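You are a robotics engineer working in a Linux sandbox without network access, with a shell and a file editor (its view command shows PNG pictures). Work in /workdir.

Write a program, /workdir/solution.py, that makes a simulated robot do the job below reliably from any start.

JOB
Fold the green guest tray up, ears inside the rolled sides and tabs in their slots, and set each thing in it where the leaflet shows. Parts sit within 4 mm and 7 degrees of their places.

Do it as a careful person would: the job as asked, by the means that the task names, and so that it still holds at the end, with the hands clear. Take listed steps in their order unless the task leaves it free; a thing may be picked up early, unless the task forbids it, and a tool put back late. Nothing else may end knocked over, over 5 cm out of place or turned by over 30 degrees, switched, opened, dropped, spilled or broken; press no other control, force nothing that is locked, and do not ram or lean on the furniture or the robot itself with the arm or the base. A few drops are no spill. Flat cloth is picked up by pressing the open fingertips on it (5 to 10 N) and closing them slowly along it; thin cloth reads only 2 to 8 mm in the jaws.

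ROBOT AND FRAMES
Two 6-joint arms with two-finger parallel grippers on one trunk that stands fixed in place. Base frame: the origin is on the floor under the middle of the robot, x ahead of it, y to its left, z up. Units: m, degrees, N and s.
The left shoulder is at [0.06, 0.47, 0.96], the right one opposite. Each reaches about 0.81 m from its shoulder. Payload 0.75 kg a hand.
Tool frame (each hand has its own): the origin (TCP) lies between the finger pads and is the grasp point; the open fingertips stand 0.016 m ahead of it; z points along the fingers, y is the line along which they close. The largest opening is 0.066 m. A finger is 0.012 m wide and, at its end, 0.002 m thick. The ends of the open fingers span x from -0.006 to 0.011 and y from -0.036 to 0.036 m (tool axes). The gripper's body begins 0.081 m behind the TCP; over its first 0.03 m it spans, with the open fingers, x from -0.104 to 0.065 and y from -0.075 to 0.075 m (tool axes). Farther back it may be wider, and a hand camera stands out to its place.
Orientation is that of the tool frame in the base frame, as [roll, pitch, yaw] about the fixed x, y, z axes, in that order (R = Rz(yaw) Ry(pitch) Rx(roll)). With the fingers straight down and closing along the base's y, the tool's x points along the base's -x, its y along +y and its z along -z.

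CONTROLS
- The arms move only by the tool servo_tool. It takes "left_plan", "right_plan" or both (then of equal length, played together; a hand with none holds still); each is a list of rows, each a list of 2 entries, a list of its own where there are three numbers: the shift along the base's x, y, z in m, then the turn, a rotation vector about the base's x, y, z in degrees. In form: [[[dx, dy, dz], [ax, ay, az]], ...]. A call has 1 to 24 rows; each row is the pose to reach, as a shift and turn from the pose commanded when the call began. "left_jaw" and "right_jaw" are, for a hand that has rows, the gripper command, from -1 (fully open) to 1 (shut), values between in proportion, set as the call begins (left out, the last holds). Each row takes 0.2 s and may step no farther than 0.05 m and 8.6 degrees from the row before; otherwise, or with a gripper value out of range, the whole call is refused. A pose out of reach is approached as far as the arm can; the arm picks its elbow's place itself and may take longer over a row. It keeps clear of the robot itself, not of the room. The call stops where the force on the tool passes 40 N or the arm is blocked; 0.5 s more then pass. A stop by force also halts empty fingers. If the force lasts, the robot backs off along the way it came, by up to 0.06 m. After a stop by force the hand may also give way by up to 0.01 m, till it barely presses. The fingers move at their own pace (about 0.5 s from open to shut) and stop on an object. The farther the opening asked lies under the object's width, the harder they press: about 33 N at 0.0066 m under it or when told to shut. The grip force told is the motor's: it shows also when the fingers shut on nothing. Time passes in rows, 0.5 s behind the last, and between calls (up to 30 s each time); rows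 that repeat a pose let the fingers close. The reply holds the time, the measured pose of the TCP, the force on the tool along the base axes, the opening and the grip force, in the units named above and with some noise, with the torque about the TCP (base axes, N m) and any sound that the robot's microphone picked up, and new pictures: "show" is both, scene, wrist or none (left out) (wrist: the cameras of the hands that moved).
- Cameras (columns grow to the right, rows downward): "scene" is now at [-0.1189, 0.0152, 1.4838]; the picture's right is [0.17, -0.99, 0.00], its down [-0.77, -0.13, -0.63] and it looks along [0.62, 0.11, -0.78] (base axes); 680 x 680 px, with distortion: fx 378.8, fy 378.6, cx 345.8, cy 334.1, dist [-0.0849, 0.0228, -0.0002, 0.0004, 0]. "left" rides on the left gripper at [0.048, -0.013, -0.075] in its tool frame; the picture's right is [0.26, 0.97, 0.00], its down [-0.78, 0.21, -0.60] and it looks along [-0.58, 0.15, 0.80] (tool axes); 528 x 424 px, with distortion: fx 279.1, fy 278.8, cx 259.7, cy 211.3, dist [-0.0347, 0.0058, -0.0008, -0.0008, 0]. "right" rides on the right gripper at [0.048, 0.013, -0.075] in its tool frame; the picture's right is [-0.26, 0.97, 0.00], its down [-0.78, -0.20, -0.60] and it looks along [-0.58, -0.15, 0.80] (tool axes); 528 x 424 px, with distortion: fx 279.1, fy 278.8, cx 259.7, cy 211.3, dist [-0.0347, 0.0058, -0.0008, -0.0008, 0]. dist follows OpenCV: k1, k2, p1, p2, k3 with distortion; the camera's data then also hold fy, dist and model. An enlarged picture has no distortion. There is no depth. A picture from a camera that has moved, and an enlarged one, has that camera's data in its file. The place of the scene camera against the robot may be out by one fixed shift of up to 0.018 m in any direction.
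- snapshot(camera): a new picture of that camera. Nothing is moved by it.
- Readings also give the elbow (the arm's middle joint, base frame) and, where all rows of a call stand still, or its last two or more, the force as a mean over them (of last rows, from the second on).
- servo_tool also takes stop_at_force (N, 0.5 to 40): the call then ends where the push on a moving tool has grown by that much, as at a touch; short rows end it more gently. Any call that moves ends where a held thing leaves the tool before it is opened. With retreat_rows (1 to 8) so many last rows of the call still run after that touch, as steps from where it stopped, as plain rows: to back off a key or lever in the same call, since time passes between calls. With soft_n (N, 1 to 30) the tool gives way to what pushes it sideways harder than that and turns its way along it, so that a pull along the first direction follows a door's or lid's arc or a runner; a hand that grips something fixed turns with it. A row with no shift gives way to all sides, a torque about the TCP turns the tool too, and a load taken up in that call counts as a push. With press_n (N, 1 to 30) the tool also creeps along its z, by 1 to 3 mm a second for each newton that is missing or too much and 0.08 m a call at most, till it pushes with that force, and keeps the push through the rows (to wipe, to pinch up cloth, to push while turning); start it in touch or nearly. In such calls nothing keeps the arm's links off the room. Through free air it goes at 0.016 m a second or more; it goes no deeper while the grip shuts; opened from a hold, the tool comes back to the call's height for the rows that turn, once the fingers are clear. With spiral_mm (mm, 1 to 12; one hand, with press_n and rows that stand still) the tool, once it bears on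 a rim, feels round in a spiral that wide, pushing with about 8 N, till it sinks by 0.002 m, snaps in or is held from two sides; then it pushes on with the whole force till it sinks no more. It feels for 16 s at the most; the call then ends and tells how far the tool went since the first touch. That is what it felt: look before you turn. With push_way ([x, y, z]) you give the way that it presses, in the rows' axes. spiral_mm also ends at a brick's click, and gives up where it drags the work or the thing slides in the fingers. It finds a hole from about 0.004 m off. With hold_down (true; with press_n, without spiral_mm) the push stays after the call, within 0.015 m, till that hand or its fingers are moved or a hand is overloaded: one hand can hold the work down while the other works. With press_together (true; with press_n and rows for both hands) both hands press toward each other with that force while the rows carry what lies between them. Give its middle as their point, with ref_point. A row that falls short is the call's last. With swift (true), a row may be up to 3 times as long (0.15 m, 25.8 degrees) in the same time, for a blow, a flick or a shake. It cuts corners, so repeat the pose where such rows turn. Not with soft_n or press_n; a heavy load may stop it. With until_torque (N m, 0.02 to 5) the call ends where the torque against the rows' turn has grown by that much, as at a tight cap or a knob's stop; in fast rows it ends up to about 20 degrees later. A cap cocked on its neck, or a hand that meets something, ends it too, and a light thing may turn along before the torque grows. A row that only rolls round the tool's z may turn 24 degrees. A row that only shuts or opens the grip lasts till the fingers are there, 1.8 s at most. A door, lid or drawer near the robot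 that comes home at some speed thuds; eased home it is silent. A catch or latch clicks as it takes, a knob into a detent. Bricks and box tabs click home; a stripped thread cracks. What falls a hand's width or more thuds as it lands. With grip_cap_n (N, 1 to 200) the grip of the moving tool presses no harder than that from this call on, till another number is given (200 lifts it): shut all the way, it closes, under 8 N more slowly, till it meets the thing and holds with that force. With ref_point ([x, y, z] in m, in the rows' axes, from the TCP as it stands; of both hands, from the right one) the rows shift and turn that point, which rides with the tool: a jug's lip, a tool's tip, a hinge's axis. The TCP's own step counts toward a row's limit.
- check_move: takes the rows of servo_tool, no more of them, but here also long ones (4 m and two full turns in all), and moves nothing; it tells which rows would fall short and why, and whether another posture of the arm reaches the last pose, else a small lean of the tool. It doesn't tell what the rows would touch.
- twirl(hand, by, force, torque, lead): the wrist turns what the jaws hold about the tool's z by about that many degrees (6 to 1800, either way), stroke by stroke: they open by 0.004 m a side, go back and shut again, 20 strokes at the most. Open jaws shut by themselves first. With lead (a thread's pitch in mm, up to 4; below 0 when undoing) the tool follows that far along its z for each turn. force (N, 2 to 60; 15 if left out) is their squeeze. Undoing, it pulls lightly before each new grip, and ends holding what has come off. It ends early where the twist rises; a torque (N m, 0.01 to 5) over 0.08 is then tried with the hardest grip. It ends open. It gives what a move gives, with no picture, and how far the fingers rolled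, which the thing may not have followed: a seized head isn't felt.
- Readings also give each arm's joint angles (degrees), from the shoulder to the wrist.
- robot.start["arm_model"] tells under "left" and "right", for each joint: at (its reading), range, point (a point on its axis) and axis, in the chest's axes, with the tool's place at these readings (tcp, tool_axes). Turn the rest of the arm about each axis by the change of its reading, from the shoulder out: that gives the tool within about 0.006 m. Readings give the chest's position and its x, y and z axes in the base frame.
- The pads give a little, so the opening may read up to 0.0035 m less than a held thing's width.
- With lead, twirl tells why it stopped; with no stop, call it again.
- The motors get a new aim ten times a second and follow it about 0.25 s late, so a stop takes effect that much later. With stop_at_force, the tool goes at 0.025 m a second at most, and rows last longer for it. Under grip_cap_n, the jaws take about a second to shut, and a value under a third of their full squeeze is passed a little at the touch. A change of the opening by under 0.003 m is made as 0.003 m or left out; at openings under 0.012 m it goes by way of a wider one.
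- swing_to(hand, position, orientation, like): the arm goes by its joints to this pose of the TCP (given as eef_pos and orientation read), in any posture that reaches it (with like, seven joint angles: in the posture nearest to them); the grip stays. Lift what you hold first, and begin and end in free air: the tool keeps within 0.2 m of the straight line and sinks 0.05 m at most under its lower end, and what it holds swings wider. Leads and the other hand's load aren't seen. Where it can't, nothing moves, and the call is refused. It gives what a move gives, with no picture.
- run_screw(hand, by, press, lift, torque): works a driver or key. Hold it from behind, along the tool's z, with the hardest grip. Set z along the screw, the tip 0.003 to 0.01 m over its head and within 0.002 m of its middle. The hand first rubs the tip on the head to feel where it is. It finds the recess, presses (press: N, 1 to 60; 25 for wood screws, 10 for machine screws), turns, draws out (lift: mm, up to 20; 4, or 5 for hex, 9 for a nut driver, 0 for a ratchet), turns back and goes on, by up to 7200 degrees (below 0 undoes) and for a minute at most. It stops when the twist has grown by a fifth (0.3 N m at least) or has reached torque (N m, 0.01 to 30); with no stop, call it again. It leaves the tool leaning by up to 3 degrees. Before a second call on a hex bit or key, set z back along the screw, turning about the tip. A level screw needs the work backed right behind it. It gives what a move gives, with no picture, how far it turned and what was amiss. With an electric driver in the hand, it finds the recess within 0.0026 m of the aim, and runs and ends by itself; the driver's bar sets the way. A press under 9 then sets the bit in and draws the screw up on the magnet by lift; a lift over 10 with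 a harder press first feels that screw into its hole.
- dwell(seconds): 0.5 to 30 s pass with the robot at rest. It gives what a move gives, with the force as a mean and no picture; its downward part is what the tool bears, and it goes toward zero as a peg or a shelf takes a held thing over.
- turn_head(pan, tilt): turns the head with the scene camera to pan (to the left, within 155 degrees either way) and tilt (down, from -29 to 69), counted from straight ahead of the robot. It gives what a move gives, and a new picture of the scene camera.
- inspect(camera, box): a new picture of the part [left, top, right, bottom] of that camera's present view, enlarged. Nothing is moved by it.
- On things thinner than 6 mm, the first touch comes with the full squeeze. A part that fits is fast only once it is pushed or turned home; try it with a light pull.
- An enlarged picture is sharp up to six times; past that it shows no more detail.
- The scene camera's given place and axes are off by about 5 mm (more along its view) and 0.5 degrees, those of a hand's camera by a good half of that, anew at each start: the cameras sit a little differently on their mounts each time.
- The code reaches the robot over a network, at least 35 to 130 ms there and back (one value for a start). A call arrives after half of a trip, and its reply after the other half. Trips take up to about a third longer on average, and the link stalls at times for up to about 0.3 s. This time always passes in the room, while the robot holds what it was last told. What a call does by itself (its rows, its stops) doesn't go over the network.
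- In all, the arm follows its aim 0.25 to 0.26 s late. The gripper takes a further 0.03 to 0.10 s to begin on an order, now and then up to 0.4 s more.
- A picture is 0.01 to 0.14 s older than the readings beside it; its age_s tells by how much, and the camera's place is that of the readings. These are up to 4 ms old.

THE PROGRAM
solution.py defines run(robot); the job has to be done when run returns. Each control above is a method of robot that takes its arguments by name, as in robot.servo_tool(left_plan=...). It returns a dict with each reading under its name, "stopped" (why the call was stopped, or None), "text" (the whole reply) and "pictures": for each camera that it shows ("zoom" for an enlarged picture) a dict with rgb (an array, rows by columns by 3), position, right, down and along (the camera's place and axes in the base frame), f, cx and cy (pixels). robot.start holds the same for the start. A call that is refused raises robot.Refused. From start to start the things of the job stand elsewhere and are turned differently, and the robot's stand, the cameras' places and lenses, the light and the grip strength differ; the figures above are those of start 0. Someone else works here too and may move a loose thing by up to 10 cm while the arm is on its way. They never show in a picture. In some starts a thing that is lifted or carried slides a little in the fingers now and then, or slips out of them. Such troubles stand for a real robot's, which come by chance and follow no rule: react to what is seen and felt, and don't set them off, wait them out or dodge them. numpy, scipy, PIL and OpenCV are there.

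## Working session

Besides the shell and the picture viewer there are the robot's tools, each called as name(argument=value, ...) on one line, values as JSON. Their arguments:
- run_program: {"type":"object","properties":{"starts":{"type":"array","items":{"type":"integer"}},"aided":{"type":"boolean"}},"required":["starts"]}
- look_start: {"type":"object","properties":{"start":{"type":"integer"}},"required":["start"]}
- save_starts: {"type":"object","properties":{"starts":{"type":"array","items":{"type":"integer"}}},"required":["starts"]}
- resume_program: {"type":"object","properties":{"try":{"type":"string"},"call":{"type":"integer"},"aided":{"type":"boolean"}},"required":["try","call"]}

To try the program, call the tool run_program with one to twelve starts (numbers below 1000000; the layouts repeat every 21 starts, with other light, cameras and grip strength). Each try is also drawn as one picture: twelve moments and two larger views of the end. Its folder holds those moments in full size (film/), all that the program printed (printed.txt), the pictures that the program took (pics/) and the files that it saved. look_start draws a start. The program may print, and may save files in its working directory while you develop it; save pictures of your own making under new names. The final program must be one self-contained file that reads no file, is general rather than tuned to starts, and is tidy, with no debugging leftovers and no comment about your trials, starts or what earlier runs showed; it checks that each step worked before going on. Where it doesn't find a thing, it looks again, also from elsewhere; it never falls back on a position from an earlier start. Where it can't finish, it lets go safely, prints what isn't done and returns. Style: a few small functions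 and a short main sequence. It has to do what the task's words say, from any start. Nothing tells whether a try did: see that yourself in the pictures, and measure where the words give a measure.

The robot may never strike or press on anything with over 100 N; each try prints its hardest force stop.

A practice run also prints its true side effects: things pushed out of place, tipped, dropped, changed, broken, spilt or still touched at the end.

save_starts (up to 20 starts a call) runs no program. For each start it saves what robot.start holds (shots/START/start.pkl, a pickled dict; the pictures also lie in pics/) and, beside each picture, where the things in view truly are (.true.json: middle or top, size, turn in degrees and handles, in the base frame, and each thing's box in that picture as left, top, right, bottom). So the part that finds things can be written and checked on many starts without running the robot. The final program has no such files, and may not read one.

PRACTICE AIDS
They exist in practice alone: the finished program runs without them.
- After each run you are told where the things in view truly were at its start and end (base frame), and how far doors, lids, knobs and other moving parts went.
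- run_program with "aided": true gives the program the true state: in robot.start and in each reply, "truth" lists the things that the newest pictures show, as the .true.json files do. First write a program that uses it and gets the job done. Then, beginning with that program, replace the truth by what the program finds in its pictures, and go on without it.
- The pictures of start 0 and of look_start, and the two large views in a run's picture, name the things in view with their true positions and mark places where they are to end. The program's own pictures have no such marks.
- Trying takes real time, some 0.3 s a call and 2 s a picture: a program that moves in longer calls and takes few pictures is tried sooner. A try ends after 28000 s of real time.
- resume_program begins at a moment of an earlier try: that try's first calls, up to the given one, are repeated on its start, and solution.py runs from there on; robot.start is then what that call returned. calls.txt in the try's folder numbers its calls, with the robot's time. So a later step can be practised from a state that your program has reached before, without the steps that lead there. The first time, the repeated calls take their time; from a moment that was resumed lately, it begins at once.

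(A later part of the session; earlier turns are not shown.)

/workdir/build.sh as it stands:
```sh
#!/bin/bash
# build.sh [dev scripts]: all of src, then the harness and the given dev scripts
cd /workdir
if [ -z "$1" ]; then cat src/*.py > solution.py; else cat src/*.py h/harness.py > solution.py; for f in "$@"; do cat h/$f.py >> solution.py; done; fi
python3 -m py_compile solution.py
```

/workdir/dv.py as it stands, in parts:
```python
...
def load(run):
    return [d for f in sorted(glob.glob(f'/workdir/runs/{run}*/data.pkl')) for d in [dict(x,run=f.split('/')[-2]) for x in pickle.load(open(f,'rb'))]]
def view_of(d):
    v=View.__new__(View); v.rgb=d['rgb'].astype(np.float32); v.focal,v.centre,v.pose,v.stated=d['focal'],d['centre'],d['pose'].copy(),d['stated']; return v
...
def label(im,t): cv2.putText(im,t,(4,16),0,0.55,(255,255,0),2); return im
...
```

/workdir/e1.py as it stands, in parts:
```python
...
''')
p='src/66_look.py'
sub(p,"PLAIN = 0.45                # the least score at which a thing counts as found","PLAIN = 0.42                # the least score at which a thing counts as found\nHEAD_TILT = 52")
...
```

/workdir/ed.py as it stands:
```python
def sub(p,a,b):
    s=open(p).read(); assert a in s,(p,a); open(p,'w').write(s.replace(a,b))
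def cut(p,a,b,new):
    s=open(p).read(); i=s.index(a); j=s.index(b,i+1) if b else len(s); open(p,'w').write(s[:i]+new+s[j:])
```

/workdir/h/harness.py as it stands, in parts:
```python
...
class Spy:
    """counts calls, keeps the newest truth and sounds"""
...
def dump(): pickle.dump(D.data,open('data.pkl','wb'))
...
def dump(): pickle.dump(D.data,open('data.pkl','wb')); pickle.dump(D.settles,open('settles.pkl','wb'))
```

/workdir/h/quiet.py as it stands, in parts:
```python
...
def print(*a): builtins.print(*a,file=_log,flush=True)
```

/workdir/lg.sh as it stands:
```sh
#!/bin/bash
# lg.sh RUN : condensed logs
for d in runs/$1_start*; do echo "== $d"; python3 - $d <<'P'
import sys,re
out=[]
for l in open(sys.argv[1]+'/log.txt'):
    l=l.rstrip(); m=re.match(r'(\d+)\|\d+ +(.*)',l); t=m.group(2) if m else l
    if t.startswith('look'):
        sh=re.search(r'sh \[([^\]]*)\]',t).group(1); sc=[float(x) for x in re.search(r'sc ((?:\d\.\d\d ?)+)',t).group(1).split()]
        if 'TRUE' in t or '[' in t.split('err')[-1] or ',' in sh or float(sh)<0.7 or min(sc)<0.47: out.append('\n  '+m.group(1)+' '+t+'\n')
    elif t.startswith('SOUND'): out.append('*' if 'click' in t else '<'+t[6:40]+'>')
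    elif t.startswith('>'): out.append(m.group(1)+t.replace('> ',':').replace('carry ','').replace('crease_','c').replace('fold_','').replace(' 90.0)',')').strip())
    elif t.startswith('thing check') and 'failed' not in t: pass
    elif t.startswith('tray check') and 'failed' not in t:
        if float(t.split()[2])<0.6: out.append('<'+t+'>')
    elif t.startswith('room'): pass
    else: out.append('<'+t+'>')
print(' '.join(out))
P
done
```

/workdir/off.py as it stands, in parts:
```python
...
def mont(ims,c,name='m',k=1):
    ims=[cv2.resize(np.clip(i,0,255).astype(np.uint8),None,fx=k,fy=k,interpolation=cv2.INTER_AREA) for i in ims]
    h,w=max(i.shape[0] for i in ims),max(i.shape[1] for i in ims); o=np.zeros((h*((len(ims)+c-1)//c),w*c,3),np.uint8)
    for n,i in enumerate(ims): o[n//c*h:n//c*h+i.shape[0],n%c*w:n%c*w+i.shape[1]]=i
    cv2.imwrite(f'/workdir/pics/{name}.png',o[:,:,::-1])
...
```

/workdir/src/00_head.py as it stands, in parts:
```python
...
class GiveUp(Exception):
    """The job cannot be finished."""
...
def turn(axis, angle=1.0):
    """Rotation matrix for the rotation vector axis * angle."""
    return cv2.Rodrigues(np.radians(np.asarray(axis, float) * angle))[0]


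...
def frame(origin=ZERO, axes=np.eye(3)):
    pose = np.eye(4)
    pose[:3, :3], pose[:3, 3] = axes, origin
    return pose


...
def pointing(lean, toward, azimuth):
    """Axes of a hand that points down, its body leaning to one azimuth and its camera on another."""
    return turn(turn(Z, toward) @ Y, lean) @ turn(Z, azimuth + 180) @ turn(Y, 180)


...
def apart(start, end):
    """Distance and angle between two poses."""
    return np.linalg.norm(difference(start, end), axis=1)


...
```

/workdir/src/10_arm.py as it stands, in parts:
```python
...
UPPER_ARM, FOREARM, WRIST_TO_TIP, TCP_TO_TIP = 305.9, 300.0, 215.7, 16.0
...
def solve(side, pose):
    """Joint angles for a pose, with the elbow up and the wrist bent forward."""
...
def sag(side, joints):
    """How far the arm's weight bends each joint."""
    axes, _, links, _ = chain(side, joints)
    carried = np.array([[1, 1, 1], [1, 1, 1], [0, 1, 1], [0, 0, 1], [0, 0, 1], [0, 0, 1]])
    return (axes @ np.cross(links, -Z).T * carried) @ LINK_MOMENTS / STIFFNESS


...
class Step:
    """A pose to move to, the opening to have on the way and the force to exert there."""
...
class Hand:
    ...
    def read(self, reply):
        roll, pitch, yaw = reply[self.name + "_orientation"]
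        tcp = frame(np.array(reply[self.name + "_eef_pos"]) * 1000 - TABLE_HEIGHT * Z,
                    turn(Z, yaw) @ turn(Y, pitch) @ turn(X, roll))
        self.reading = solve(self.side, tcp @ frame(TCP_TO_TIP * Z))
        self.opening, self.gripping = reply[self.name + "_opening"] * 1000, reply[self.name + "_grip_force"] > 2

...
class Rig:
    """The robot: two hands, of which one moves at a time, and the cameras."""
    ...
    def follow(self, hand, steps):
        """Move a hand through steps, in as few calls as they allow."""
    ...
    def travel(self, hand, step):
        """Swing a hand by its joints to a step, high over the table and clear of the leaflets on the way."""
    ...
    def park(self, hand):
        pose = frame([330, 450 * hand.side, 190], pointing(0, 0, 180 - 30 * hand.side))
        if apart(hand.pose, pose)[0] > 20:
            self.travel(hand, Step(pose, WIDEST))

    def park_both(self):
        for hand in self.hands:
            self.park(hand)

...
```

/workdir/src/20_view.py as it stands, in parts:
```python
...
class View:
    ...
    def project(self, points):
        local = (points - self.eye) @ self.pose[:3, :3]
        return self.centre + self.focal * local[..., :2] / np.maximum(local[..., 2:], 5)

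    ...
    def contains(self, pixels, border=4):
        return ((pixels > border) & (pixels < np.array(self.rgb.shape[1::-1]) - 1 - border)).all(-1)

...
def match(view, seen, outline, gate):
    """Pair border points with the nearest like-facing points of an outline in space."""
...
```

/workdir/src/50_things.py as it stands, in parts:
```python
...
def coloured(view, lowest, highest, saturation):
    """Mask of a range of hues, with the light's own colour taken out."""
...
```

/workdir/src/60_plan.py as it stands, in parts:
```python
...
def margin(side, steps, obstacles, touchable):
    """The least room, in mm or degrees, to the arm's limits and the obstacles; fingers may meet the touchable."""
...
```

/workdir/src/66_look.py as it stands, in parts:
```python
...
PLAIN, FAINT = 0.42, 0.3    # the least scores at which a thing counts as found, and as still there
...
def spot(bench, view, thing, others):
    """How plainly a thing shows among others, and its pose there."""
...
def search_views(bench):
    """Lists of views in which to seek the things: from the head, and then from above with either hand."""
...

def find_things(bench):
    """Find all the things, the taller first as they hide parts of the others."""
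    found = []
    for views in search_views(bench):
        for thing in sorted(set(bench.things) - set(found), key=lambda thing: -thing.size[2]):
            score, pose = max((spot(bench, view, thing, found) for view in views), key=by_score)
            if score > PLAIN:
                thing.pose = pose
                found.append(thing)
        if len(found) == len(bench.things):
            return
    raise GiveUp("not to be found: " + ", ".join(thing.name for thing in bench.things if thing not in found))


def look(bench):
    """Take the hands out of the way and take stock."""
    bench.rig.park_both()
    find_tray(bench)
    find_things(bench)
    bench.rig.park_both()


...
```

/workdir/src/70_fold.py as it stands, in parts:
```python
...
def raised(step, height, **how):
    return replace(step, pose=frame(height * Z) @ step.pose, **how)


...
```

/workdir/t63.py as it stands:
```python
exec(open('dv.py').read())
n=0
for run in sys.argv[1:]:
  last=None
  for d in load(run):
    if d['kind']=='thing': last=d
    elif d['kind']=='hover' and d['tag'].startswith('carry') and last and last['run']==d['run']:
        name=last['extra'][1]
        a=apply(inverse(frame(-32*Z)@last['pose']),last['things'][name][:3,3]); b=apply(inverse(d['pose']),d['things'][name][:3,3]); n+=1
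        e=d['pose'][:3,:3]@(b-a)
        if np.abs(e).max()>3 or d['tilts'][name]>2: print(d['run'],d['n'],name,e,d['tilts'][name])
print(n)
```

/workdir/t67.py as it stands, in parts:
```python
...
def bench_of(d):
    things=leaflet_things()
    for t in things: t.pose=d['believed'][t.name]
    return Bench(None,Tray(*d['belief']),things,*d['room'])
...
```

```bash
cd /workdir; sed -i 's/float(sh)<0.7/float(sh)<0.6/' lg.sh; ./lg.sh 071 | sed 's/ear -\?1 -\?1/ear/g' | cut -c1-1700
```

```text
== runs/071_start31
<edge 345 board 330 right -225 place (410.6 30.0 0.0) leaflet (627.6 19.4 -0.2)> 64:slide 78:wall -1 108:shift 129:cback_wall 154:wall 1 179:ear 209:ear 237:ear 264:ear 293:cend 1 314:cend -1 335:roll_end 1 * 373:roll_end -1 * 408:lip balm tin (450.0 -32.1 91.2) r6 l <lip balm tin seen (-0.8 0.5 -0.0) true (-0.5 -0.0 0.0)> 436:hand lotion (451.2 23.0 91.3) r4 l <hand lotion seen (-0.6 -0.3 0.0) true (-0.5 0.0 0.0)> 467:mouthwash (450.0 78.0 91.3) r6 r <mouthwash seen (0.3 -0.8 -0.0) true (0.5 0.0 0.0)> 498:cotton pad box (398.4 -20.1 91.2) r8 r <tray check 0.52 corr (-0.3 -0.2 0.2) err (-0.6 -0.3 0.5)> <cotton pad box seen (-2.0 0.3 1.4) true (-1.6 -0.2 1.0)> 523:guest soap (396.7 63.9 91.1) r4 l <tray check 0.57 corr (0.9 0.2 0.1) err (0.6 0.1 0.3)> <guest soap seen (-0.9 -1.9 0.4) true (-0.6 -1.7 1.0)> <The tray is folded and filled.> <end>
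== runs/071_start40
<edge 300 board 230 right -364 place (385.0 -80.0 0.0) leaflet (578.1 -83.3 -1.1)> 64:slide 75:slide 87:wall -1 109:shift 125:cback_wall 150:wall 1 172:wall -1 197:ear 225:ear 249:ear 276:ear 300:cend 1 323:cend -1 342:roll_end 1 * 378:guest soap (400.2 165.9) r8 l 400:shift 414:roll_end -1 * 457:lip balm tin (413.7 -129.8 89.7) r3 l <lip balm tin seen (-1.0 -0.6 0.0) true (-0.5 -1.0 -0.0)> 488:hand lotion (416.1 -74.9 89.6) r8 l <thing check failed 0.21 [ 2.5 -0.9]> <Setback: the hand lotion is not where it was> 499:hand lotion (416.1 -74.9 89.6) r8 l <hand lotion seen (0.8 2.5 0.0) true (1.4 3.0 -0.0)> 525:hand lotion (416.2 -74.9 89.6) r8 r <hand lotion seen (0.1 0.5 -0.0) true (0.5 1.0 0.0)> 550:mouthwash (416.5 -19.9 89.6) r8 r <mouthwash seen (1.2 0.3 -0.0) true (1.5 1.0 0.0)> 574:cotton pad box (362.1 -116.4 89.6) r8 r <cotton pad box seen (1.0 -1.1 -0.0) true (1.6 -1.7 0.0)> 594:guest soap (362.6 -32.4 89.5) r7 l <guest soap seen (0.5 0.9 0.4) true (0.5 1.7 1.0)> <The tray is folded and filled.> <end>
== runs/071_start44
<edge 352 board 276 right -313 place (418.5 0.0 0.0) leaflet (635.0 -31.7 0.1)> 62:slide 76:wall -1 98:shift 112:cback_wall 135:wall 1 156:ear 179:ear 200:ear 226:ear 254:cend 1 275:cend -1 296:roll_end 1 * 329:shift 345:roll_end -1 * 379:lip balm tin (443.9 -52.3 90.3) r5 l <lip balm tin seen (-1.4 -2.2 -0.0) true (-1.0 -2.0 0.0)> 404:lip balm tin (444.2 -52.4 90.3) r6 r <lip balm tin seen (0.0 -0.8 -0.0) true (0.0 -1.0 0.0)> 431:hand lotion (445.9 2.7 90.3) r8 l <hand lotion seen (0.3 0.3 0.0) true (1.0 1.0 0.0)> 463:mouthwash (445.6 57.6 90.3) r7 r <mouthwash seen (-1.4 -0.1 -0.0) true (-1.0 0.0 0.0)> 494:cotton pad box (392.2 -39.6 90.2) r8 r <cotton pad box seen (-1.7 -1.3 -0.7) true (-1.0 -2.0 -1.0)> 517:cotton pad box (392.1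 -39.6 90.2) r8 r <cotton pad box seen (-1.9 0.3 -0.2) true (-1.0 0.0 0.0)> 539:guest soap (391.8 44.4 90.2) r8 l <guest soap seen (-0.0 -0.1 0.7) true (1.0 0.0 1.0)> <The tray is folded and filled.> <end>
== runs/071_start45
<edge 350 board 376 right -190 place (415.8 0.0 0.0) leaflet (620.5 96.8 4.0)> 63:mouthwash (579.8 -190.3) r8 r 94:slide 107:slide 121:wall -1 146:shift 164:cback_wall 189:wall 1 214:ear 239:ear 266:ear 292:ear 319:cend 1 342:cend -1 363:roll_end 1 * 401:roll_end -1 * 437:lip balm tin (446.1 -55.8 93.7) r6 l <lip balm tin seen (-1.6 -0.3 -0.0) true (-2.0 -0.1 -0.0)> 462:hand lotion (444.9 -0.7 93.7) r8 l <hand lotion seen (-0.4 -1.3 0.0) true (-1.1 -2.0 -0.0)> 487:mouthwash (441.5 54.2 93.7) r7 r <mouthwash seen (-1.5 1.3 -0.0) true (-1.8 0.2 -0.0)> 518:cotton pad box (519.8 -110.3) r7 r 546:cotton pad box (393.9 -46.0 93.7) r5 r <tray check 0.54 corr (-0.4 -0.3 0.3) err (-0.9 0.5 -0.4)> <cotton pad box seen (-0.5 -0.4 -0.1) true (-0.4 -1.0 -0.0)> 575:guest soap (388.6 37.8 93.6) r8 l <guest soap seen (-0.2 0.6 -0.6) true (-0.1 -0.9 -0.0)> <The tray is folded and filled.> <end>
== runs/071_start47
<edge 307 board 277 right -292 place (385.0 -25.0 0.0) leaflet (575.1 -78.2 -0.7)> 66:guest soap (356.9 218.3) r8 l 86:slide 97:wall -1 119:shift 135:cback_wall 163:wall 1 191:ear 213:ear 243:ear 270:ear 300:shift 316:cend 1 336:cend -1 355:roll_end 1 * 386:roll_end -1 * 419:lip balm tin (419.6 -80.4 88.9) r6 l <lip balm tin seen (-2.9 -0.0 -0.0) true (-2.6 1.0 -0.0)> 446:lip balm tin (419.6 -80.5 88.9) r6 r <lip balm tin seen (2.7 -1.6 0.0) true (3.5 -0.9 0.0)> 477:lip balm tin (419.6 -80.5 88.9) r6 r <lip balm tin seen (0.8 2.1 -0.0) true (1.4 3.1 0.0)> 506:hand lotion (422.7 -25.5 88.9) r7 l <tray check 0.56 corr (-2.1 0.8 -0.2) err (-3.4 1.3 -0.3)> <hand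 lotion seen (-0.4 0.7 0.0) true (0.5 2.0 -0.0)> 539:mouthwash (423.8 29.5 88.9) r8 r <mouthwash seen (-0.1 1.6 -0.0) true (0.4 3.0 -0.0)> 572:cotton pad box (368.0 -66.4 88.9) r8 r <thing check failed 0.35 [-34.1 -41.2]> <Setback: the cotton pad box is not where it was> 582:cotton pad box (367.9 -66.4 88.9) r8 r <cotton pad box seen (1.0 0.3 -0.8) true (1.5 1.3 -0.0)> 607:guest soap (369.6 17.6 88.8) r8 l <guest soap seen (-1.2 -0.2 -0.9) true (-0.5 0.7 -1.0)> <The tray is folded and filled.> <end>
== runs/071_start48
<edge 252 board 274 right -297 place (364.0 -20.0 0.0) leaflet (539.5 -44.9 -0.4)> 56:slide 69:wall -1 95:shift 114:cback_wall 142:wall 1 166:ear 190:ear 215:ear 239:ear 260:cend 1 283:cend -1 301:roll_end 1 * 334:roll_end -1 * 364:lip balm tin (385.5 -67.1 89.2) r6 l <lip balm tin seen (-0.5 -0.4 0.0) true (0.5 -1.0 0.0)> 392:hand lotion (388.7 -11.9 89.1) r7 l <hand lotion seen (2.6 1.2 0.0) true (3.5 1.1 -0.0)> 426:hand lotion (388.8 -11.9 89.1) r7 l <hand lotion seen (0.1 1.4 -0.0) true (0.5 1.0 -0.0)> 455:mouthwash (389.6 43.1 89.1) r8 r <mouthwash seen (-0.5 2.7 -0.0) true (0.4 3.0 -0.0)> 479:mouthwash (389.7 43.1 89.1) r8 l <mouthwash seen (-0.8 0.3 -0.0) true (0.5 -0.0 0.0)> 510:cotton pad box (334.2 -53.0 89.1) r8 r <cotton pad box seen (-1.3 -0.4 -1.1) true (-1.4 -1.8 1.0)> 532:guest soap (335.5 31.0 89.1) r8 l <guest soap seen (0.1 0.5 0.4) true (0.6 -0.3 1.0)> <The tray is folded and filled.> <end>
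== runs/071_start50
<edge 302 board 276 right -300 place (385.0 -15.0 0.0) leaflet (583.9 -32.4 -0.1)> 61:slide 74:wall -1 101:shift 119:cback_wall 148:wall 1 170:ear 194:ear 219:ear 242:ear 268:cend 1 289:cend -1 304:roll_end 1 * 341:roll_end -1 * 375:lip balm tin (419.6 -66.6 87.6) r6 l <tray check 0.55 corr (0.6 -0.8 -0.7) err (-0.3 -0.9 -1.0)> <lip balm tin seen (-1.5 -1.5 0.0) true (-2.1 -1.0 -0.0)> 402:lip balm tin (419.9 -67.1 87.5) r5 r <lip balm tin seen (1.9 1.2 0.0) true (1.8 1.1 -0.0)> 424:hand lotion (424.3 -12.2 87.6) r8 l <hand lotion seen (-0.1 -0.9 0.0) true (-1.0 -1.1 0.0)> 454:mouthwash (426.7 42.8 87.5) r8 r <mouthwash seen (2.1 -0.2 0.0) true (2.0 -0.0 -0.0)> 485:mouthwash (426.8 42.7 87.5) r8 l <mouthwash seen (-0.6 -0.6 0.0) true (-1.0 -1.1 0.0)> 509:cotton pad box (368.6 -51.9 87.5) r8 r <tray check 0.58 corr (0.9 0.0 0.1) err (0.5 -0.6 -0.3)> <cotton pad box seen (1.2 0.1 0.0) true (1.1 -0.4 -0.0)> 537:guest soap (372.2 32.1 87.5) r5 l <guest soap seen (1.2 0.9 -1.0) true (1.1 0.5 -1.0)> <The tray is folded and filled.> <end>
== runs/071_start55
<edge 302 board 378 right -201 place (385.0 45.0 0.0) leaflet (567.7 24.1 2.2)> <Not done: folding and filling the tray (not to be found: mouthwash).> <end>
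== runs/071_start57
<edge 308 board 277 right -299 place (385.0 -25.0 0.0) leaflet (589.3 -26.8 -1.7)> 62:slide 72:slide 85:wall -1 111:shift 126:cback_wall 153:wall 1 180:ear 208:ear 232:ear 261:ear 282:cend 1 302:cend -1 323:roll_end 1 * 358:roll_end -1 * 393:lip balm tin (416.6 -80.5 89.5) r3 l <tray check 0.50 corr (-1.1 -0.5 0.7) err (-2.1 -1.1 1.5)> <lip balm tin seen (-3.0 -3.0 0.0) true (-2.5 -3.0 0.0)> 423:lip balm tin (416.7 -80.2 89.5) r6 l <lip balm tin seen (-2.6 -0.4 0.0) true (-1.6 0.0 -0.0)> 453:lip balm tin (416.7 -80.2 89.5) r7 r <lip balm tin seen (-0.1 -0.5 -0.0) true (0.5 -1.0 0.0)> 483:hand lotion (419.1 -25.2 89.5) r8 l <hand lotion seen (1.9 1.7 0.0) true (2.4 3.0 -0.0)> 510:hand lotion (419.2 -25.2 89.5) r8 r <hand lotion seen (0.3 -1.2 -0.0) true (1.5 0.0 -0.0)> 539:mouthwash (419.6 29.8 89.5) r7 r <mouthwash seen (-0.9 -1.3 -0.0) true (-0.5 -0.1 -0.0)> 569:cotton pad box (364.8 -66.8 89.5) r8 r <cotton pad box seen (0.6 1.3 -1.5) true (0.5 1.3 0.0)> 594:guest soap (365.5 17.2 89.5) r8 l <tray check 0.58 corr (0.7 0.3 0.1) err (-0.2 0.1 0.8)> <guest soap seen (-1.8 -1.1 1.0) true (-1.4 -0.3 1.0)> 619:guest soap (365.4 17.2 89.5) r8 l <guest soap seen (-0.5 -1.2 0.5) true (-0.4 -1.3 -0.0)> <The tray is folded and filled.> <end>
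== runs/071_start59
<edge 305 board 421 right -167 place (385.0 80.0 0.0) leaflet (583.2 108.4 -2.3)> 64:cotton pad box (364.6 -156.9) r7 r 83:slide 96:wall -1 119:shift 133:cback_wall 156:wall 1 179:ear 208:ear 232:ear 258:ear 287:cend 1 307:cend -1 327:roll_end 1 * 362:roll_end -1 * 395:lip balm tin (418.8 28.3 88.5) r7 l <lip balm tin seen (-0.4 -0.4 0.0) true (-0.5 -1.0 -0.0)> 426:hand lotion (422.6 83.0 88.5) r8 l <hand lotion seen (-0.6 2.1 -0.0) true (-0.5 2.0 -0.0)> 451:hand lotion (422.6 83.4 88.4) r8 l <hand lotion seen (-0.3 0.0 -0.0) true (-0.5 -0.0 0.0)> 471:mouthwash (424.1 138.3 88.4) r1 r <mouthwash seen (5.5 0.7 -0.0) true (4.5 1.0 -0.0)> 500:mouthwash (424.2 137.8 88.4) r8 l <mouthwash seen (0.4 0.6 -0.0) true (0.5 -0.0 0.0)> 528:cotton pad box (367.5 42.5 88.4) r5 r <cotton pad box seen (-0.3 -0.5 0.1) true (-0.4 -1.7 -0.0)> 556:guest soap (369.9 126.3 88.4) r8 l <guest soap seen (0.1 -0.2 0.6) true (0.6 -1.3 -0.0)> <The tray is folded and filled.> <end>
```

```bash
cd /workdir && cat > t68.py <<'E'
exec(open('t67.py').read().split('mode=')[0])
D=load('071_start55'); ims=[]
b=bench_of(D[0])
for d in D[1:]:
    v=view_of(d); found=[b.things[1]]; th=b.things[2]
    s,p=spot(b,v,th,found); print(d['kind'],s,p[:3,3],d['things'][th.name][:3,3])
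    if len(ims)<4:
        P=d['things'][th.name]
        if v.contains(v.project(P[:3,3])):
            m=coloured(v,*th.hues); im=v.rgb.copy(); im[m]=(255,0,255); ims+=[v.rgb,im]
mont(ims,2)
E
python3 t68.py
```

```text
tile 0 [ 433.5  -189.14    0.  ] [ 433.48 -189.29    0.  ]
tile 0 [ 433.5  -189.14    0.  ] [ 433.48 -189.29    0.  ]
tile 0 [ 433.5  -189.14    0.  ] [ 433.48 -189.29    0.  ]
tile 0 [ 433.5  -189.14    0.  ] [ 433.48 -189.29    0.  ]
tile 0 [ 433.5  -189.14    0.  ] [ 433.48 -189.29    0.  ]
tile 0 [ 433.5  -189.14    0.  ] [ 433.48 -189.29    0.  ]
tile 0 [ 433.5  -189.14    0.  ] [ 433.48 -189.29    0.  ]
tile 0 [ 433.5  -189.14    0.  ] [ 433.48 -189.29    0.  ]
tile 0 [ 433.5  -189.14    0.  ] [ 433.48 -189.29    0.  ]
tile 0 [ 433.5  -189.14    0.  ] [ 433.48 -189.29    0.  ]
tile 0 [ 433.5  -189.14    0.  ] [ 433.48 -189.29    0.  ]
tile 0 [ 433.5  -189.14    0.  ] [ 433.48 -189.29    0.  ]
```

View /workdir/pics/m.png

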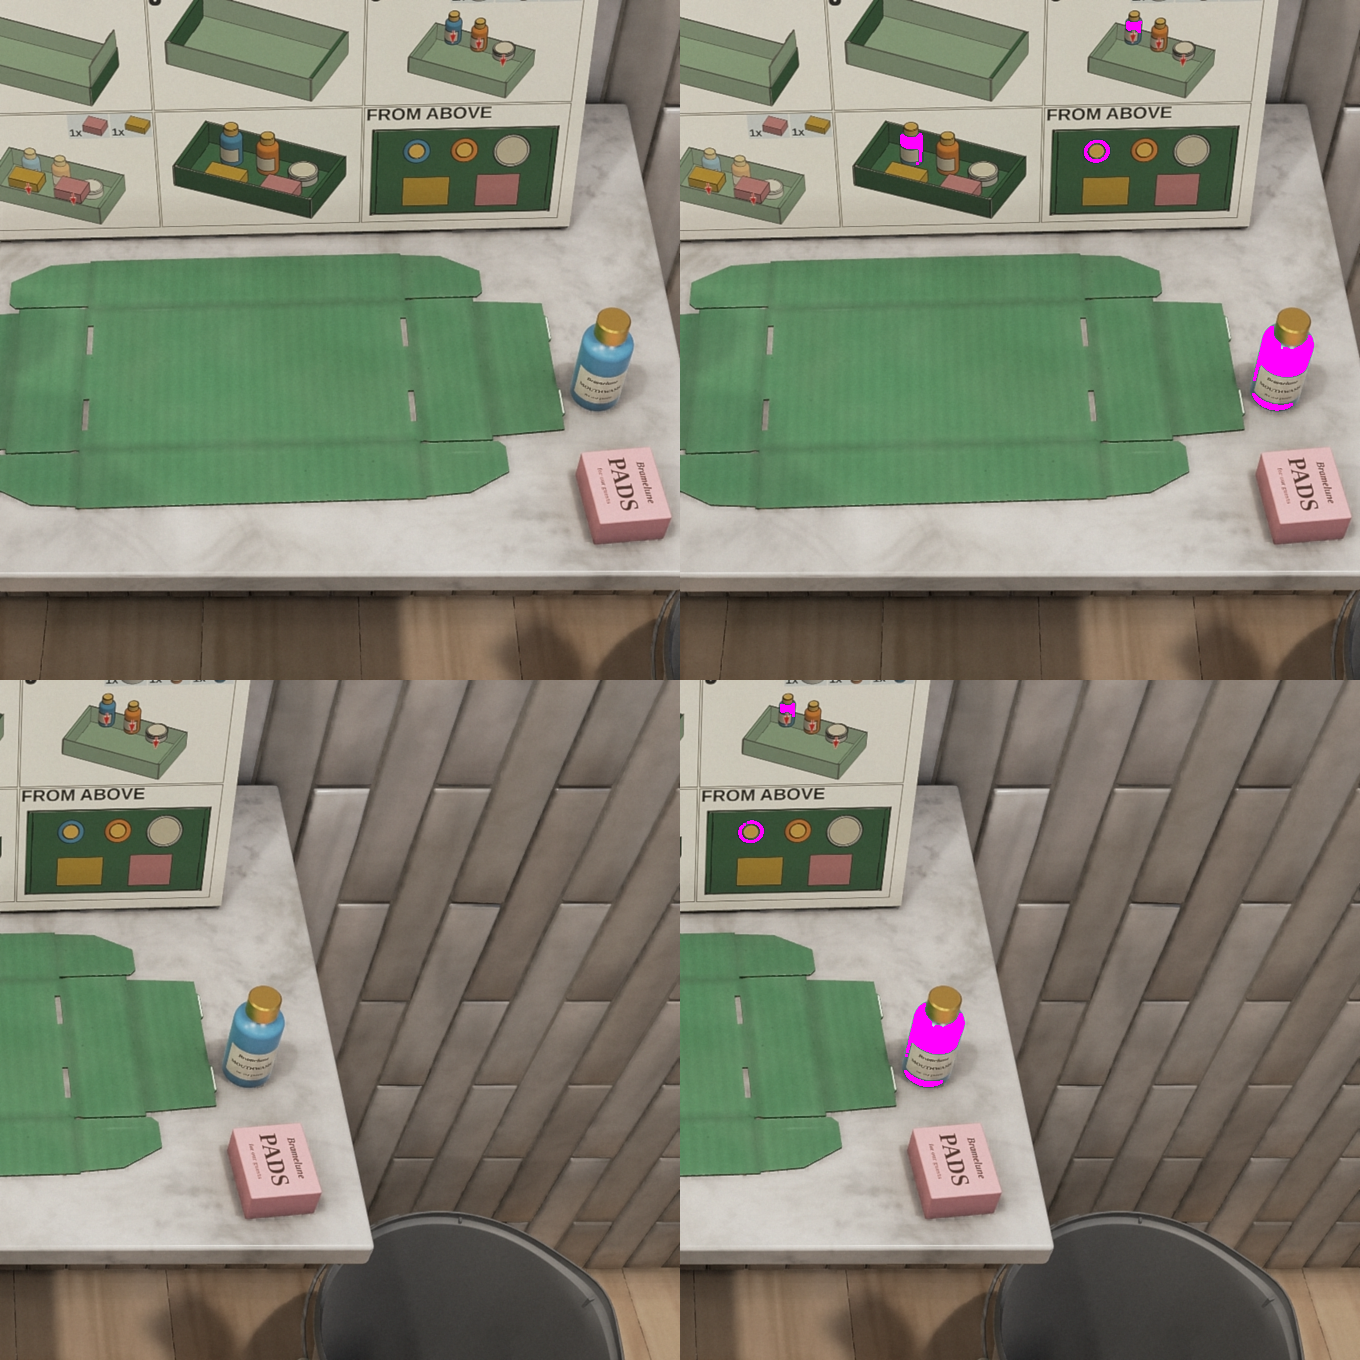

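```bash
cd /workdir && python3 - <<'E'
exec(open('t67.py').read().split('mode=')[0])
D=load('071_start55'); b=bench_of(D[0])
print({t.name:t.pose[:2,3] for t in b.things})
for d in D[1:3]:
    s,p=spot(b,view_of(d),b.things[1],[]); print(s,p[:2,3])
E
python3 - <<'E'
import os; os.chdir('/workdir')
from ed import *
cut('src/66_look.py','def find_things','def look(','''def find_things(bench):
    """Find all the things: the taller first as they hide parts of the others, and of the bottles the blue one."""
    found = []
    for views in search_views(bench):
        for thing in sorted(reversed(bench.things), key=lambda thing: -thing.size[2]):
            if thing not in found:
                score, pose = max((spot(bench, view, thing, found) for view in views), key=by_score)
                if score > PLAIN:
                    thing.pose = pose
                    found.append(thing)
        if len(found) == len(bench.things):
            return
    raise GiveUp("not to be found: " + ", ".join(thing.name for thing in bench.things if thing not in found))


''')
E
```

```text
{'lip balm tin': array([455.13, 306.03]), 'hand lotion': array([ 433.26, -189.14]), 'mouthwash': array([ 433.5 , -189.14]), 'cotton pad box': array([ 348.88, -193.14]), 'guest soap': array([377.34, 306.48])}
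0.55190486 [632.68 320.84]
0.5985915 [ 433.26 -189.14]
```

```bash
cd /workdir && python3 t63.py 071; grep -h "thing check" runs/071_*/log.txt | awk '{print $4}' | sort | head -12 | tr '\n' ' '; python3 - <<'E'
exec(open('dv.py').read())
ims=[]
for d in load('071_start40')+load('071_start59'):
    if d['kind']=='thing' and d['run'][-2:]=='40' and 488<d['n']<510 or d['run'][-2:]=='59' and 471<d['n']<500 and d['kind'] in('thing','hover'): ims.append(label(view_of(d).rgb.copy(),'%s %d'%(d['run'],d['n'])))
mont(ims,2)
E
sed -n '/^471/,/^500/p' runs/071_start59/log.txt
```

```text
071_start31 484 mouthwash [ 3.78  0.81 -4.04] 1
071_start31 542 guest soap [-0.88  0.9  -4.73] 0
071_start40 512 hand lotion [-3.6   1.03  0.72] 0
071_start44 391 lip balm tin [ 3.99 -2.47  1.81] 0
071_start45 561 cotton pad box [ 2.8  -0.04  3.87] 1
071_start47 523 hand lotion [-1.38 -0.55 -3.68] 1
071_start47 558 mouthwash [-0.04 -0.29  5.21] 1
071_start57 410 lip balm tin [ 1.75  0.31 -4.78] 3
071_start57 498 hand lotion [ 1.68 -0.31  3.99] 1
071_start57 555 mouthwash [ 3.84  1.57 -0.9 ] 0
45
0.39 0.43 0.43 0.44 0.45 0.46 0.49 0.49 0.50 0.50 0.51 0.51 471|1168   look (394.6 84.1 -1.6) sh [0.75] sc 0.67 0.57 0.71 0.72 0.79 90 90 90 90 90 90 90 89 92 90 89 92 p-1 8s err (0.4 -0.0 -0.4)
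471|1168     hand lotion seen (-0.3 0.0 -0.0) true (-0.5 -0.0 0.0)
471|1168 > carry mouthwash (424.1 138.3 88.4) r1 r
478|1190   thing check 0.49 right corr [-0.   0.5] err [-0.7 -0.2]
484|1206   tray check 1.00 corr (0.5 1.3 0.1) err (0.9 1.3 -0.3)
500|1233   look (394.7 83.6 -1.6) sh [0.74] sc 0.65 0.68 0.69 0.72 0.79 90 90 90 90 90 90 90 89 92 90 89 92 p-1 8s err (0.5 -0.5 -0.4)
```

View /workdir/pics/m.png

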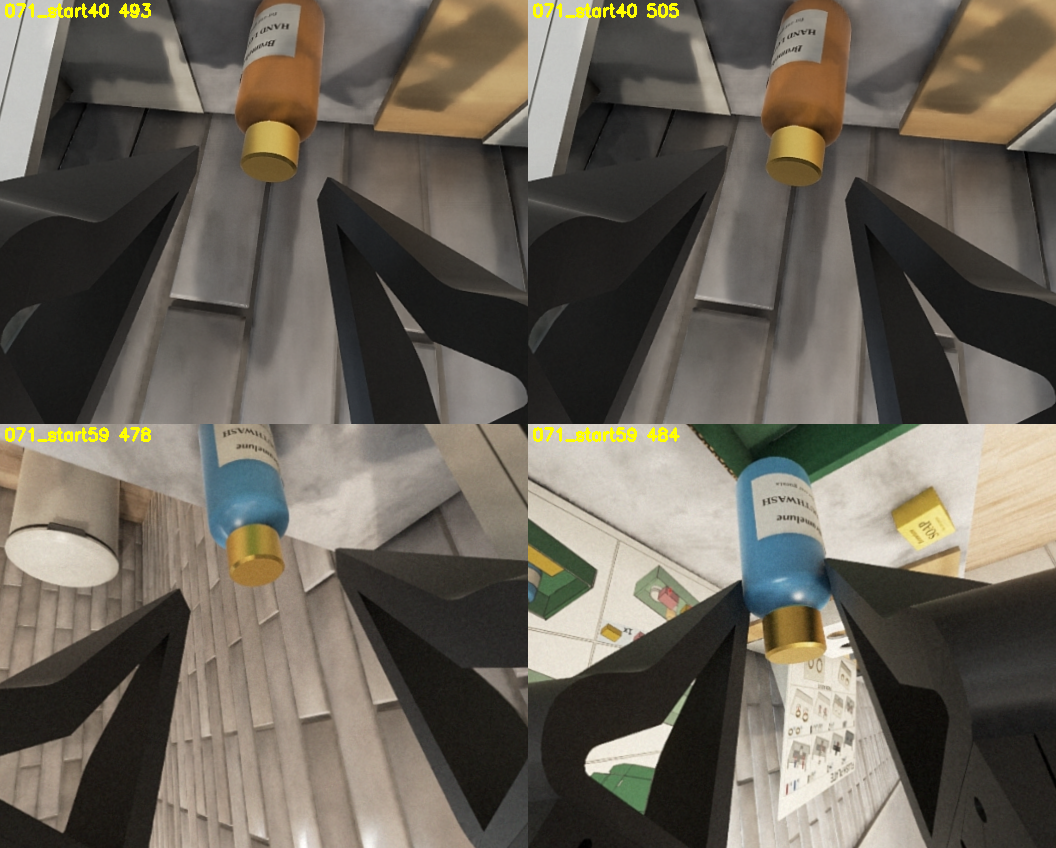

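```bash
cd /workdir && python3 - <<'E'
exec(open('dv.py').read())
import re
A=[]
for r in sorted(glob.glob('runs/071_start*')):
    S=np.array(pickle.load(open(r+'/settles.pkl','rb')))
    tags=[(int(m.group(1)),m.group(2)) for l in open(r+'/log.txt') if (m:=re.match(r'(\d+)\|\d+ > (\w+)',l))]+[(9999,'')]
    for (a,t),(b,_) in zip(tags,tags[1:]):
        s=S[(S[:,-1]>a)&(S[:,-1]<=b)]
        if t=='carry' and len(s)==5: A.append(s)
A=np.array(A); print(A.shape)
for k in range(5): print(k,'before',np.percentile(A[:,k,0],[50,90,100]),'after',np.percentile(A[:,k,2],[50,90,100]),'deg',np.percentile(A[:,k,3],[50,90,100]),'calls',A[:,k,4].mean())
E
```

```text
(65, 5, 8)
0 before [1.67 2.85 4.01] after [0.84 2.06 4.05] deg [0.24 0.42 0.9 ] calls 1.9846153846153847
1 before [1.34 3.02 6.09] after [0.9  2.   7.39] deg [0.21 0.37 0.63] calls 1.4153846153846155
2 before [1.45 2.7  6.89] after [0.75 1.85 3.18] deg [0.21 0.37 0.44] calls 1.5846153846153845
3 before [1.71 4.16 8.41] after [0.89 2.43 4.81] deg [0.25 0.38 0.65] calls 1.7230769230769232
4 before [1.47 2.91 5.96] after [0.81 2.33 4.95] deg [0.24 0.43 0.58] calls 1.6923076923076923
```

```bash
cd /workdir && python3 - <<'E'
exec(open('dv.py').read())
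for r in sorted(glob.glob('runs/071_start*')):
    S=np.array(pickle.load(open(r+'/settles.pkl','rb')))
    print(r,len(S),np.percentile(S[:,2],[50,90]),[ '%d:%.1f>%.1f j5 %.0f el %.0f'%(s[7],s[0],s[2],s[5],s[6]) for s in S if s[2]>2.8])
E
cat h/trace.py | head -30
```

```text
runs/071_start31 66 [0.96 2.45] ['270:1.4>3.1 j5 45 el 74', '445:2.9>3.4 j5 36 el 48', '473:1.8>3.4 j5 87 el 41', '529:2.8>3.0 j5 78 el 29', '534:1.8>7.4 j5 78 el 29', '538:1.3>3.1 j5 75 el 30']
runs/071_start40 84 [0.76 1.39] ['287:1.7>3.5 j5 52 el 75']
runs/071_start44 79 [0.79 1.71] ['437:1.8>3.5 j5 84 el 34', '524:2.2>2.9 j5 68 el 52']
runs/071_start45 77 [0.78 2.41] ['87:2.4>4.9 j5 73 el 34', '170:2.0>4.9 j5 73 el 33', '330:4.6>3.6 j5 68 el 46', '539:2.3>4.2 j5 48 el 57', '552:1.6>3.6 j5 80 el 29', '557:6.1>4.0 j5 79 el 30']
runs/071_start47 85 [0.88 2.34] ['142:5.2>3.1 j5 63 el 43', '230:1.7>3.0 j5 56 el 57', '434:4.9>3.8 j5 50 el 38', '520:1.5>3.2 j5 67 el 36', '527:3.7>3.5 j5 74 el 30', '554:3.8>3.1 j5 80 el 59', '625:3.4>4.8 j5 72 el 47']
runs/071_start48 76 [0.81 1.51] ['401:1.6>3.0 j5 75 el 44', '418:1.1>4.6 j5 79 el 31', '432:2.9>3.7 j5 82 el 29', '471:4.7>4.1 j5 66 el 36']
runs/071_start50 76 [0.75 1.48] ['394:1.3>4.6 j5 54 el 36', '475:2.3>3.5 j5 68 el 32']
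runs/071_start55 6 [0.8  2.47] []
runs/071_start57 87 [0.86 1.87] ['170:2.2>3.8 j5 60 el 52', '308:3.2>3.3 j5 63 el 61', '429:2.4>4.0 j5 50 el 36', '559:1.6>3.4 j5 65 el 39']
runs/071_start59 81 [0.85 1.2 ] ['488:8.4>4.1 j5 53 el 18', '492:2.6>3.4 j5 47 el 22']
def film(b,side,steps,site,cams=('zoom',)):
    """make the steps one by one, with truth and a picture after each"""
    hand=b.hand(side); P=b.tray.pose@site; ims=[]
    for k,st in enumerate(moved(steps,b.tray.pose)):
        try: b.rig.follow(hand,[st])
        except Setback: ims.append(b.rig.hand_view(hand).rgb.astype(np.uint8)); ims.append(b.rig.hand_view(b.rig.other(hand)).rgb.astype(np.uint8)); break
        v=b.rig.hand_view(hand); t=true_tray(b.tray.pose)
        loc=apply(inverse(P),hand.pose[:3,3]); want=apply(inverse(P),st.pose[:3,3])
        say(k,'want',want,'is',loc,'j %.0f/%.0f'%(st.jaws,hand.opening),'tray',pxy(inverse(b.tray.pose)@t.pose),'tilt',D.spy.T['tray'].get('tilt'),angs(t),np.array(D.spy.last['left_ft_force']),np.array(D.spy.last['right_ft_force']))
        im=v.rgb.astype(np.uint8).copy(); cv2.putText(im,str(k),(4,30),0,1,(255,255,0),2); ims.append(im)
        if 'other' in cams:
            ims.append(b.rig.hand_view(b.rig.other(hand)).rgb.astype(np.uint8))
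    return ims
def sheet(ims,name,c=6,k=0.6):
    ims=[cv2.resize(i,None,fx=k,fy=k,interpolation=cv2.INTER_AREA) for i in ims]; h,w=ims[0].shape[:2]; o=np.zeros((h*((len(ims)+c-1)//c),w*c,3),np.uint8)
    for n,i in enumerate(ims): o[n//c*h:n//c*h+h,n%c*w:n%c*w+w]=i
    cv2.imwrite(name+'.png',o[:,:,::-1])
def make_pair(self,holds,works,sides):
    hold,work=self.choose_pair(holds,works,sides); self.make(hold)
    if D.tag.startswith(FILM):
        say('room',work.room); self.rig.travel(self.hand(work.side),work.steps[0].moved(self.tray.pose)); self.check_tray(self.hand(work.side))
        self.go(work.side,work.steps[:SKIP]); sheet(film(self,work.side,work.steps[SKIP:STOP],SITE(work.side)),'film%d'%D.spy.n)
    else: self.make(work)
    self.go(hold.side,let_go(hold.steps[-1]))
Bench.make_pair=make_pair
```

```bash
cd /workdir && cat > h/set1.py <<'E'
LOG=[]
_play=Rig.play
def play(self,hand,targets,step):
    q0=hand.reading.copy(); _play(self,hand,targets,step)
    cq=solve(hand.side,hand.command@frame(TCP_TO_TIP*Z))
    LOG.append(dict(k=D.k,side=hand.side,n=len(targets),q0=q0,q=hand.reading.copy(),aim=hand.aim.copy(),cmd=cq,bend=sag(hand.side,hand.aim),drive=hand.drive.copy(),extra=hand.extra_lag.copy(),
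      true=TRUE[hand.name].copy(),e=apart(hand.pose,step.pose),J=D.spy.last[hand.name+'_joint angles']))
Rig.play=play
TRUE={}
_call=Rig.call
def call(self,control,**a):
    if control=='servo_tool':
        for h in self.hands:
            s,r=a[h.name+'_plan'][-1]; T=TRUE[h.name]; TRUE[h.name]=frame(T[:3,3]+1000*np.array(s),turn(r)@T[:3,:3])
    return _call(self,control,**a)
Rig.call=call
def run(robot):
    D.spy=Spy(robot); rig=Rig(D.spy); rng=np.random.default_rng(1); D.k=-1
    for h in rig.hands: TRUE[h.name]=h.command.copy()
    rig.park_both()
    for hand in rig.hands:
        n=0
        while n<22:
            a=rng.uniform(0,360); P=frame([rng.uniform(340,470),rng.uniform(-130,130),100],pointing(rng.choice([0,0,10,-10,20]),a,a))
            st=Step(P,40)
            if margin(hand.side,[st,raised(st,90)],[],[])<6: continue
            n+=1; D.k+=1; rig.travel(hand,raised(st,90))
            rig.follow(hand,[raised(st,32,exact=True),replace(st,pace=8,exact=True)])
        rig.park(hand)
    pickle.dump(LOG,open('set.pkl','wb'))
E
./build.sh set1 quiet
```

```text
(no output)
```

run_program(starts=[31])

```text
start 31: the program ran to its end; ended at 701 s after 321 calls; force stops 0; side effects: none; picture: runs/072_start31/film.png
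truly, at the start (base frame, m): green guest tray middle [0.485, 0.009, 0.741], turned -66.0 degrees; mouthwash middle [0.537, -0.22, 0.776], turned 176.0 degrees; hand lotion middle [0.71, 0.264, 0.776], turned -88.0 degrees; guest soap middle [0.623, 0.284, 0.751], turned 167.0 degrees; cotton pad box middle [0.427, -0.216, 0.752], turned 108.0 degrees; lip balm tin middle [0.548, 0.26, 0.75], turned -78.0 degrees; green guest tray right front ear middle [0.468, -0.138, 0.741], turned to 0.0 degrees (shut 90.0, open 0.0); green guest tray front wall middle [0.415, -0.023, 0.741], turned to -0.0 degrees (shut 90.0, open 0.0); green guest tray left front ear middle [0.365, 0.095, 0.741], turned to -0.0 degrees (shut 90.0, open 0.0); green guest tray left inner wall middle [0.415, 0.167, 0.741], turned to -0.0 degrees (shut 90.0, open 0.0); green guest tray left wall top middle [0.424, 0.146, 0.741], turned to -0.0 degrees (shut 90.0, open 0.0); green guest tray left outer wall middle [0.434, 0.125, 0.741], turned to 0.0 degrees (shut 90.0, open 0.0); green guest tray right outer wall middle [0.537, -0.107, 0.741], turned to 0.0 degrees (shut 90.0, open 0.0); green guest tray right wall top middle [0.546, -0.129, 0.741], turned to -0.0 degrees (shut 90.0, open 0.0); green guest tray right inner wall middle [0.555, -0.15, 0.741], turned to -0.0 degrees (shut 90.0, open 0.0); green guest tray left back ear middle [0.503, 0.156, 0.741], turned to 0.0 degrees (shut 90.0, open 0.0)
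truly, at the end (base frame, m): green guest tray middle [0.485, 0.009, 0.741], turned -66.0 degrees; mouthwash middle [0.537, -0.22, 0.776], turned 176.0 degrees; hand lotion middle [0.71, 0.264, 0.776], turned -88.0 degrees; guest soap middle [0.623, 0.284, 0.751], turned 167.0 degrees; cotton pad box middle [0.427, -0.216, 0.752], turned 108.0 degrees; lip balm tin middle [0.548, 0.26, 0.75], turned -78.0 degrees; small flush button middle [0.422, 0.442, 0.761], turned -90.0 degrees; large flush button middle [0.422, 0.515, 0.761], turned -90.0 degrees; small trim ring middle [0.422, 0.369, 0.754], turned -90.0 degrees; cover plate middle [0.546, 0.431, 0.767], turned -90.0 degrees; back plate middle [0.522, 0.665, 0.769], turned -90.0 degrees; green guest tray left inner wall middle [0.415, 0.167, 0.741], turned to -0.0 degrees (shut 90.0, open 0.0); flush plate board middle [0.552, 0.655, 0.749], turned -90.0 degrees; green guest tray left wall top middle [0.424, 0.146, 0.741], turned to -0.0 degrees (shut 90.0, open 0.0); flush plate leaflet middle [0.684, 0.595, 0.897], turned -90.0 degrees; green guest tray right front ear middle [0.468, -0.138, 0.741], turned to 0.0 degrees (shut 90.0, open 0.0)
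truly, parts that move: green guest tray right front ear turns from 90 (shut) to 0 (open) degrees: 0 at the start, 0 to 0 on the way, 0 at the end; green guest tray front wall turns from 90 (shut) to 0 (open) degrees: -0 at the start, -0 to -0 on the way, -0 at the end; green guest tray left front ear turns from 90 (shut) to 0 (open) degrees: -0 at the start, -0 to -0 on the way, -0 at the end; green guest tray left inner wall turns from 90 (shut) to 0 (open) degrees: -0 at the start, -0 to -0 on the way, -0 at the end; green guest tray left wall top turns from 90 (shut) to 0 (open) degrees: -0 at the start, -0 to -0 on the way, -0 at the end; green guest tray left outer wall turns from 90 (shut) to 0 (open) degrees: 0 at the start, 0 to 0 on the way, 0 at the end; green guest tray right outer wall turns from 90 (shut) to 0 (open) degrees: 0 at the start, 0 to 0 on the way, 0 at the end; green guest tray right wall top turns from 90 (shut) to 0 (open) degrees: -0 at the start, -0 to -0 on the way, -0 at the end
```

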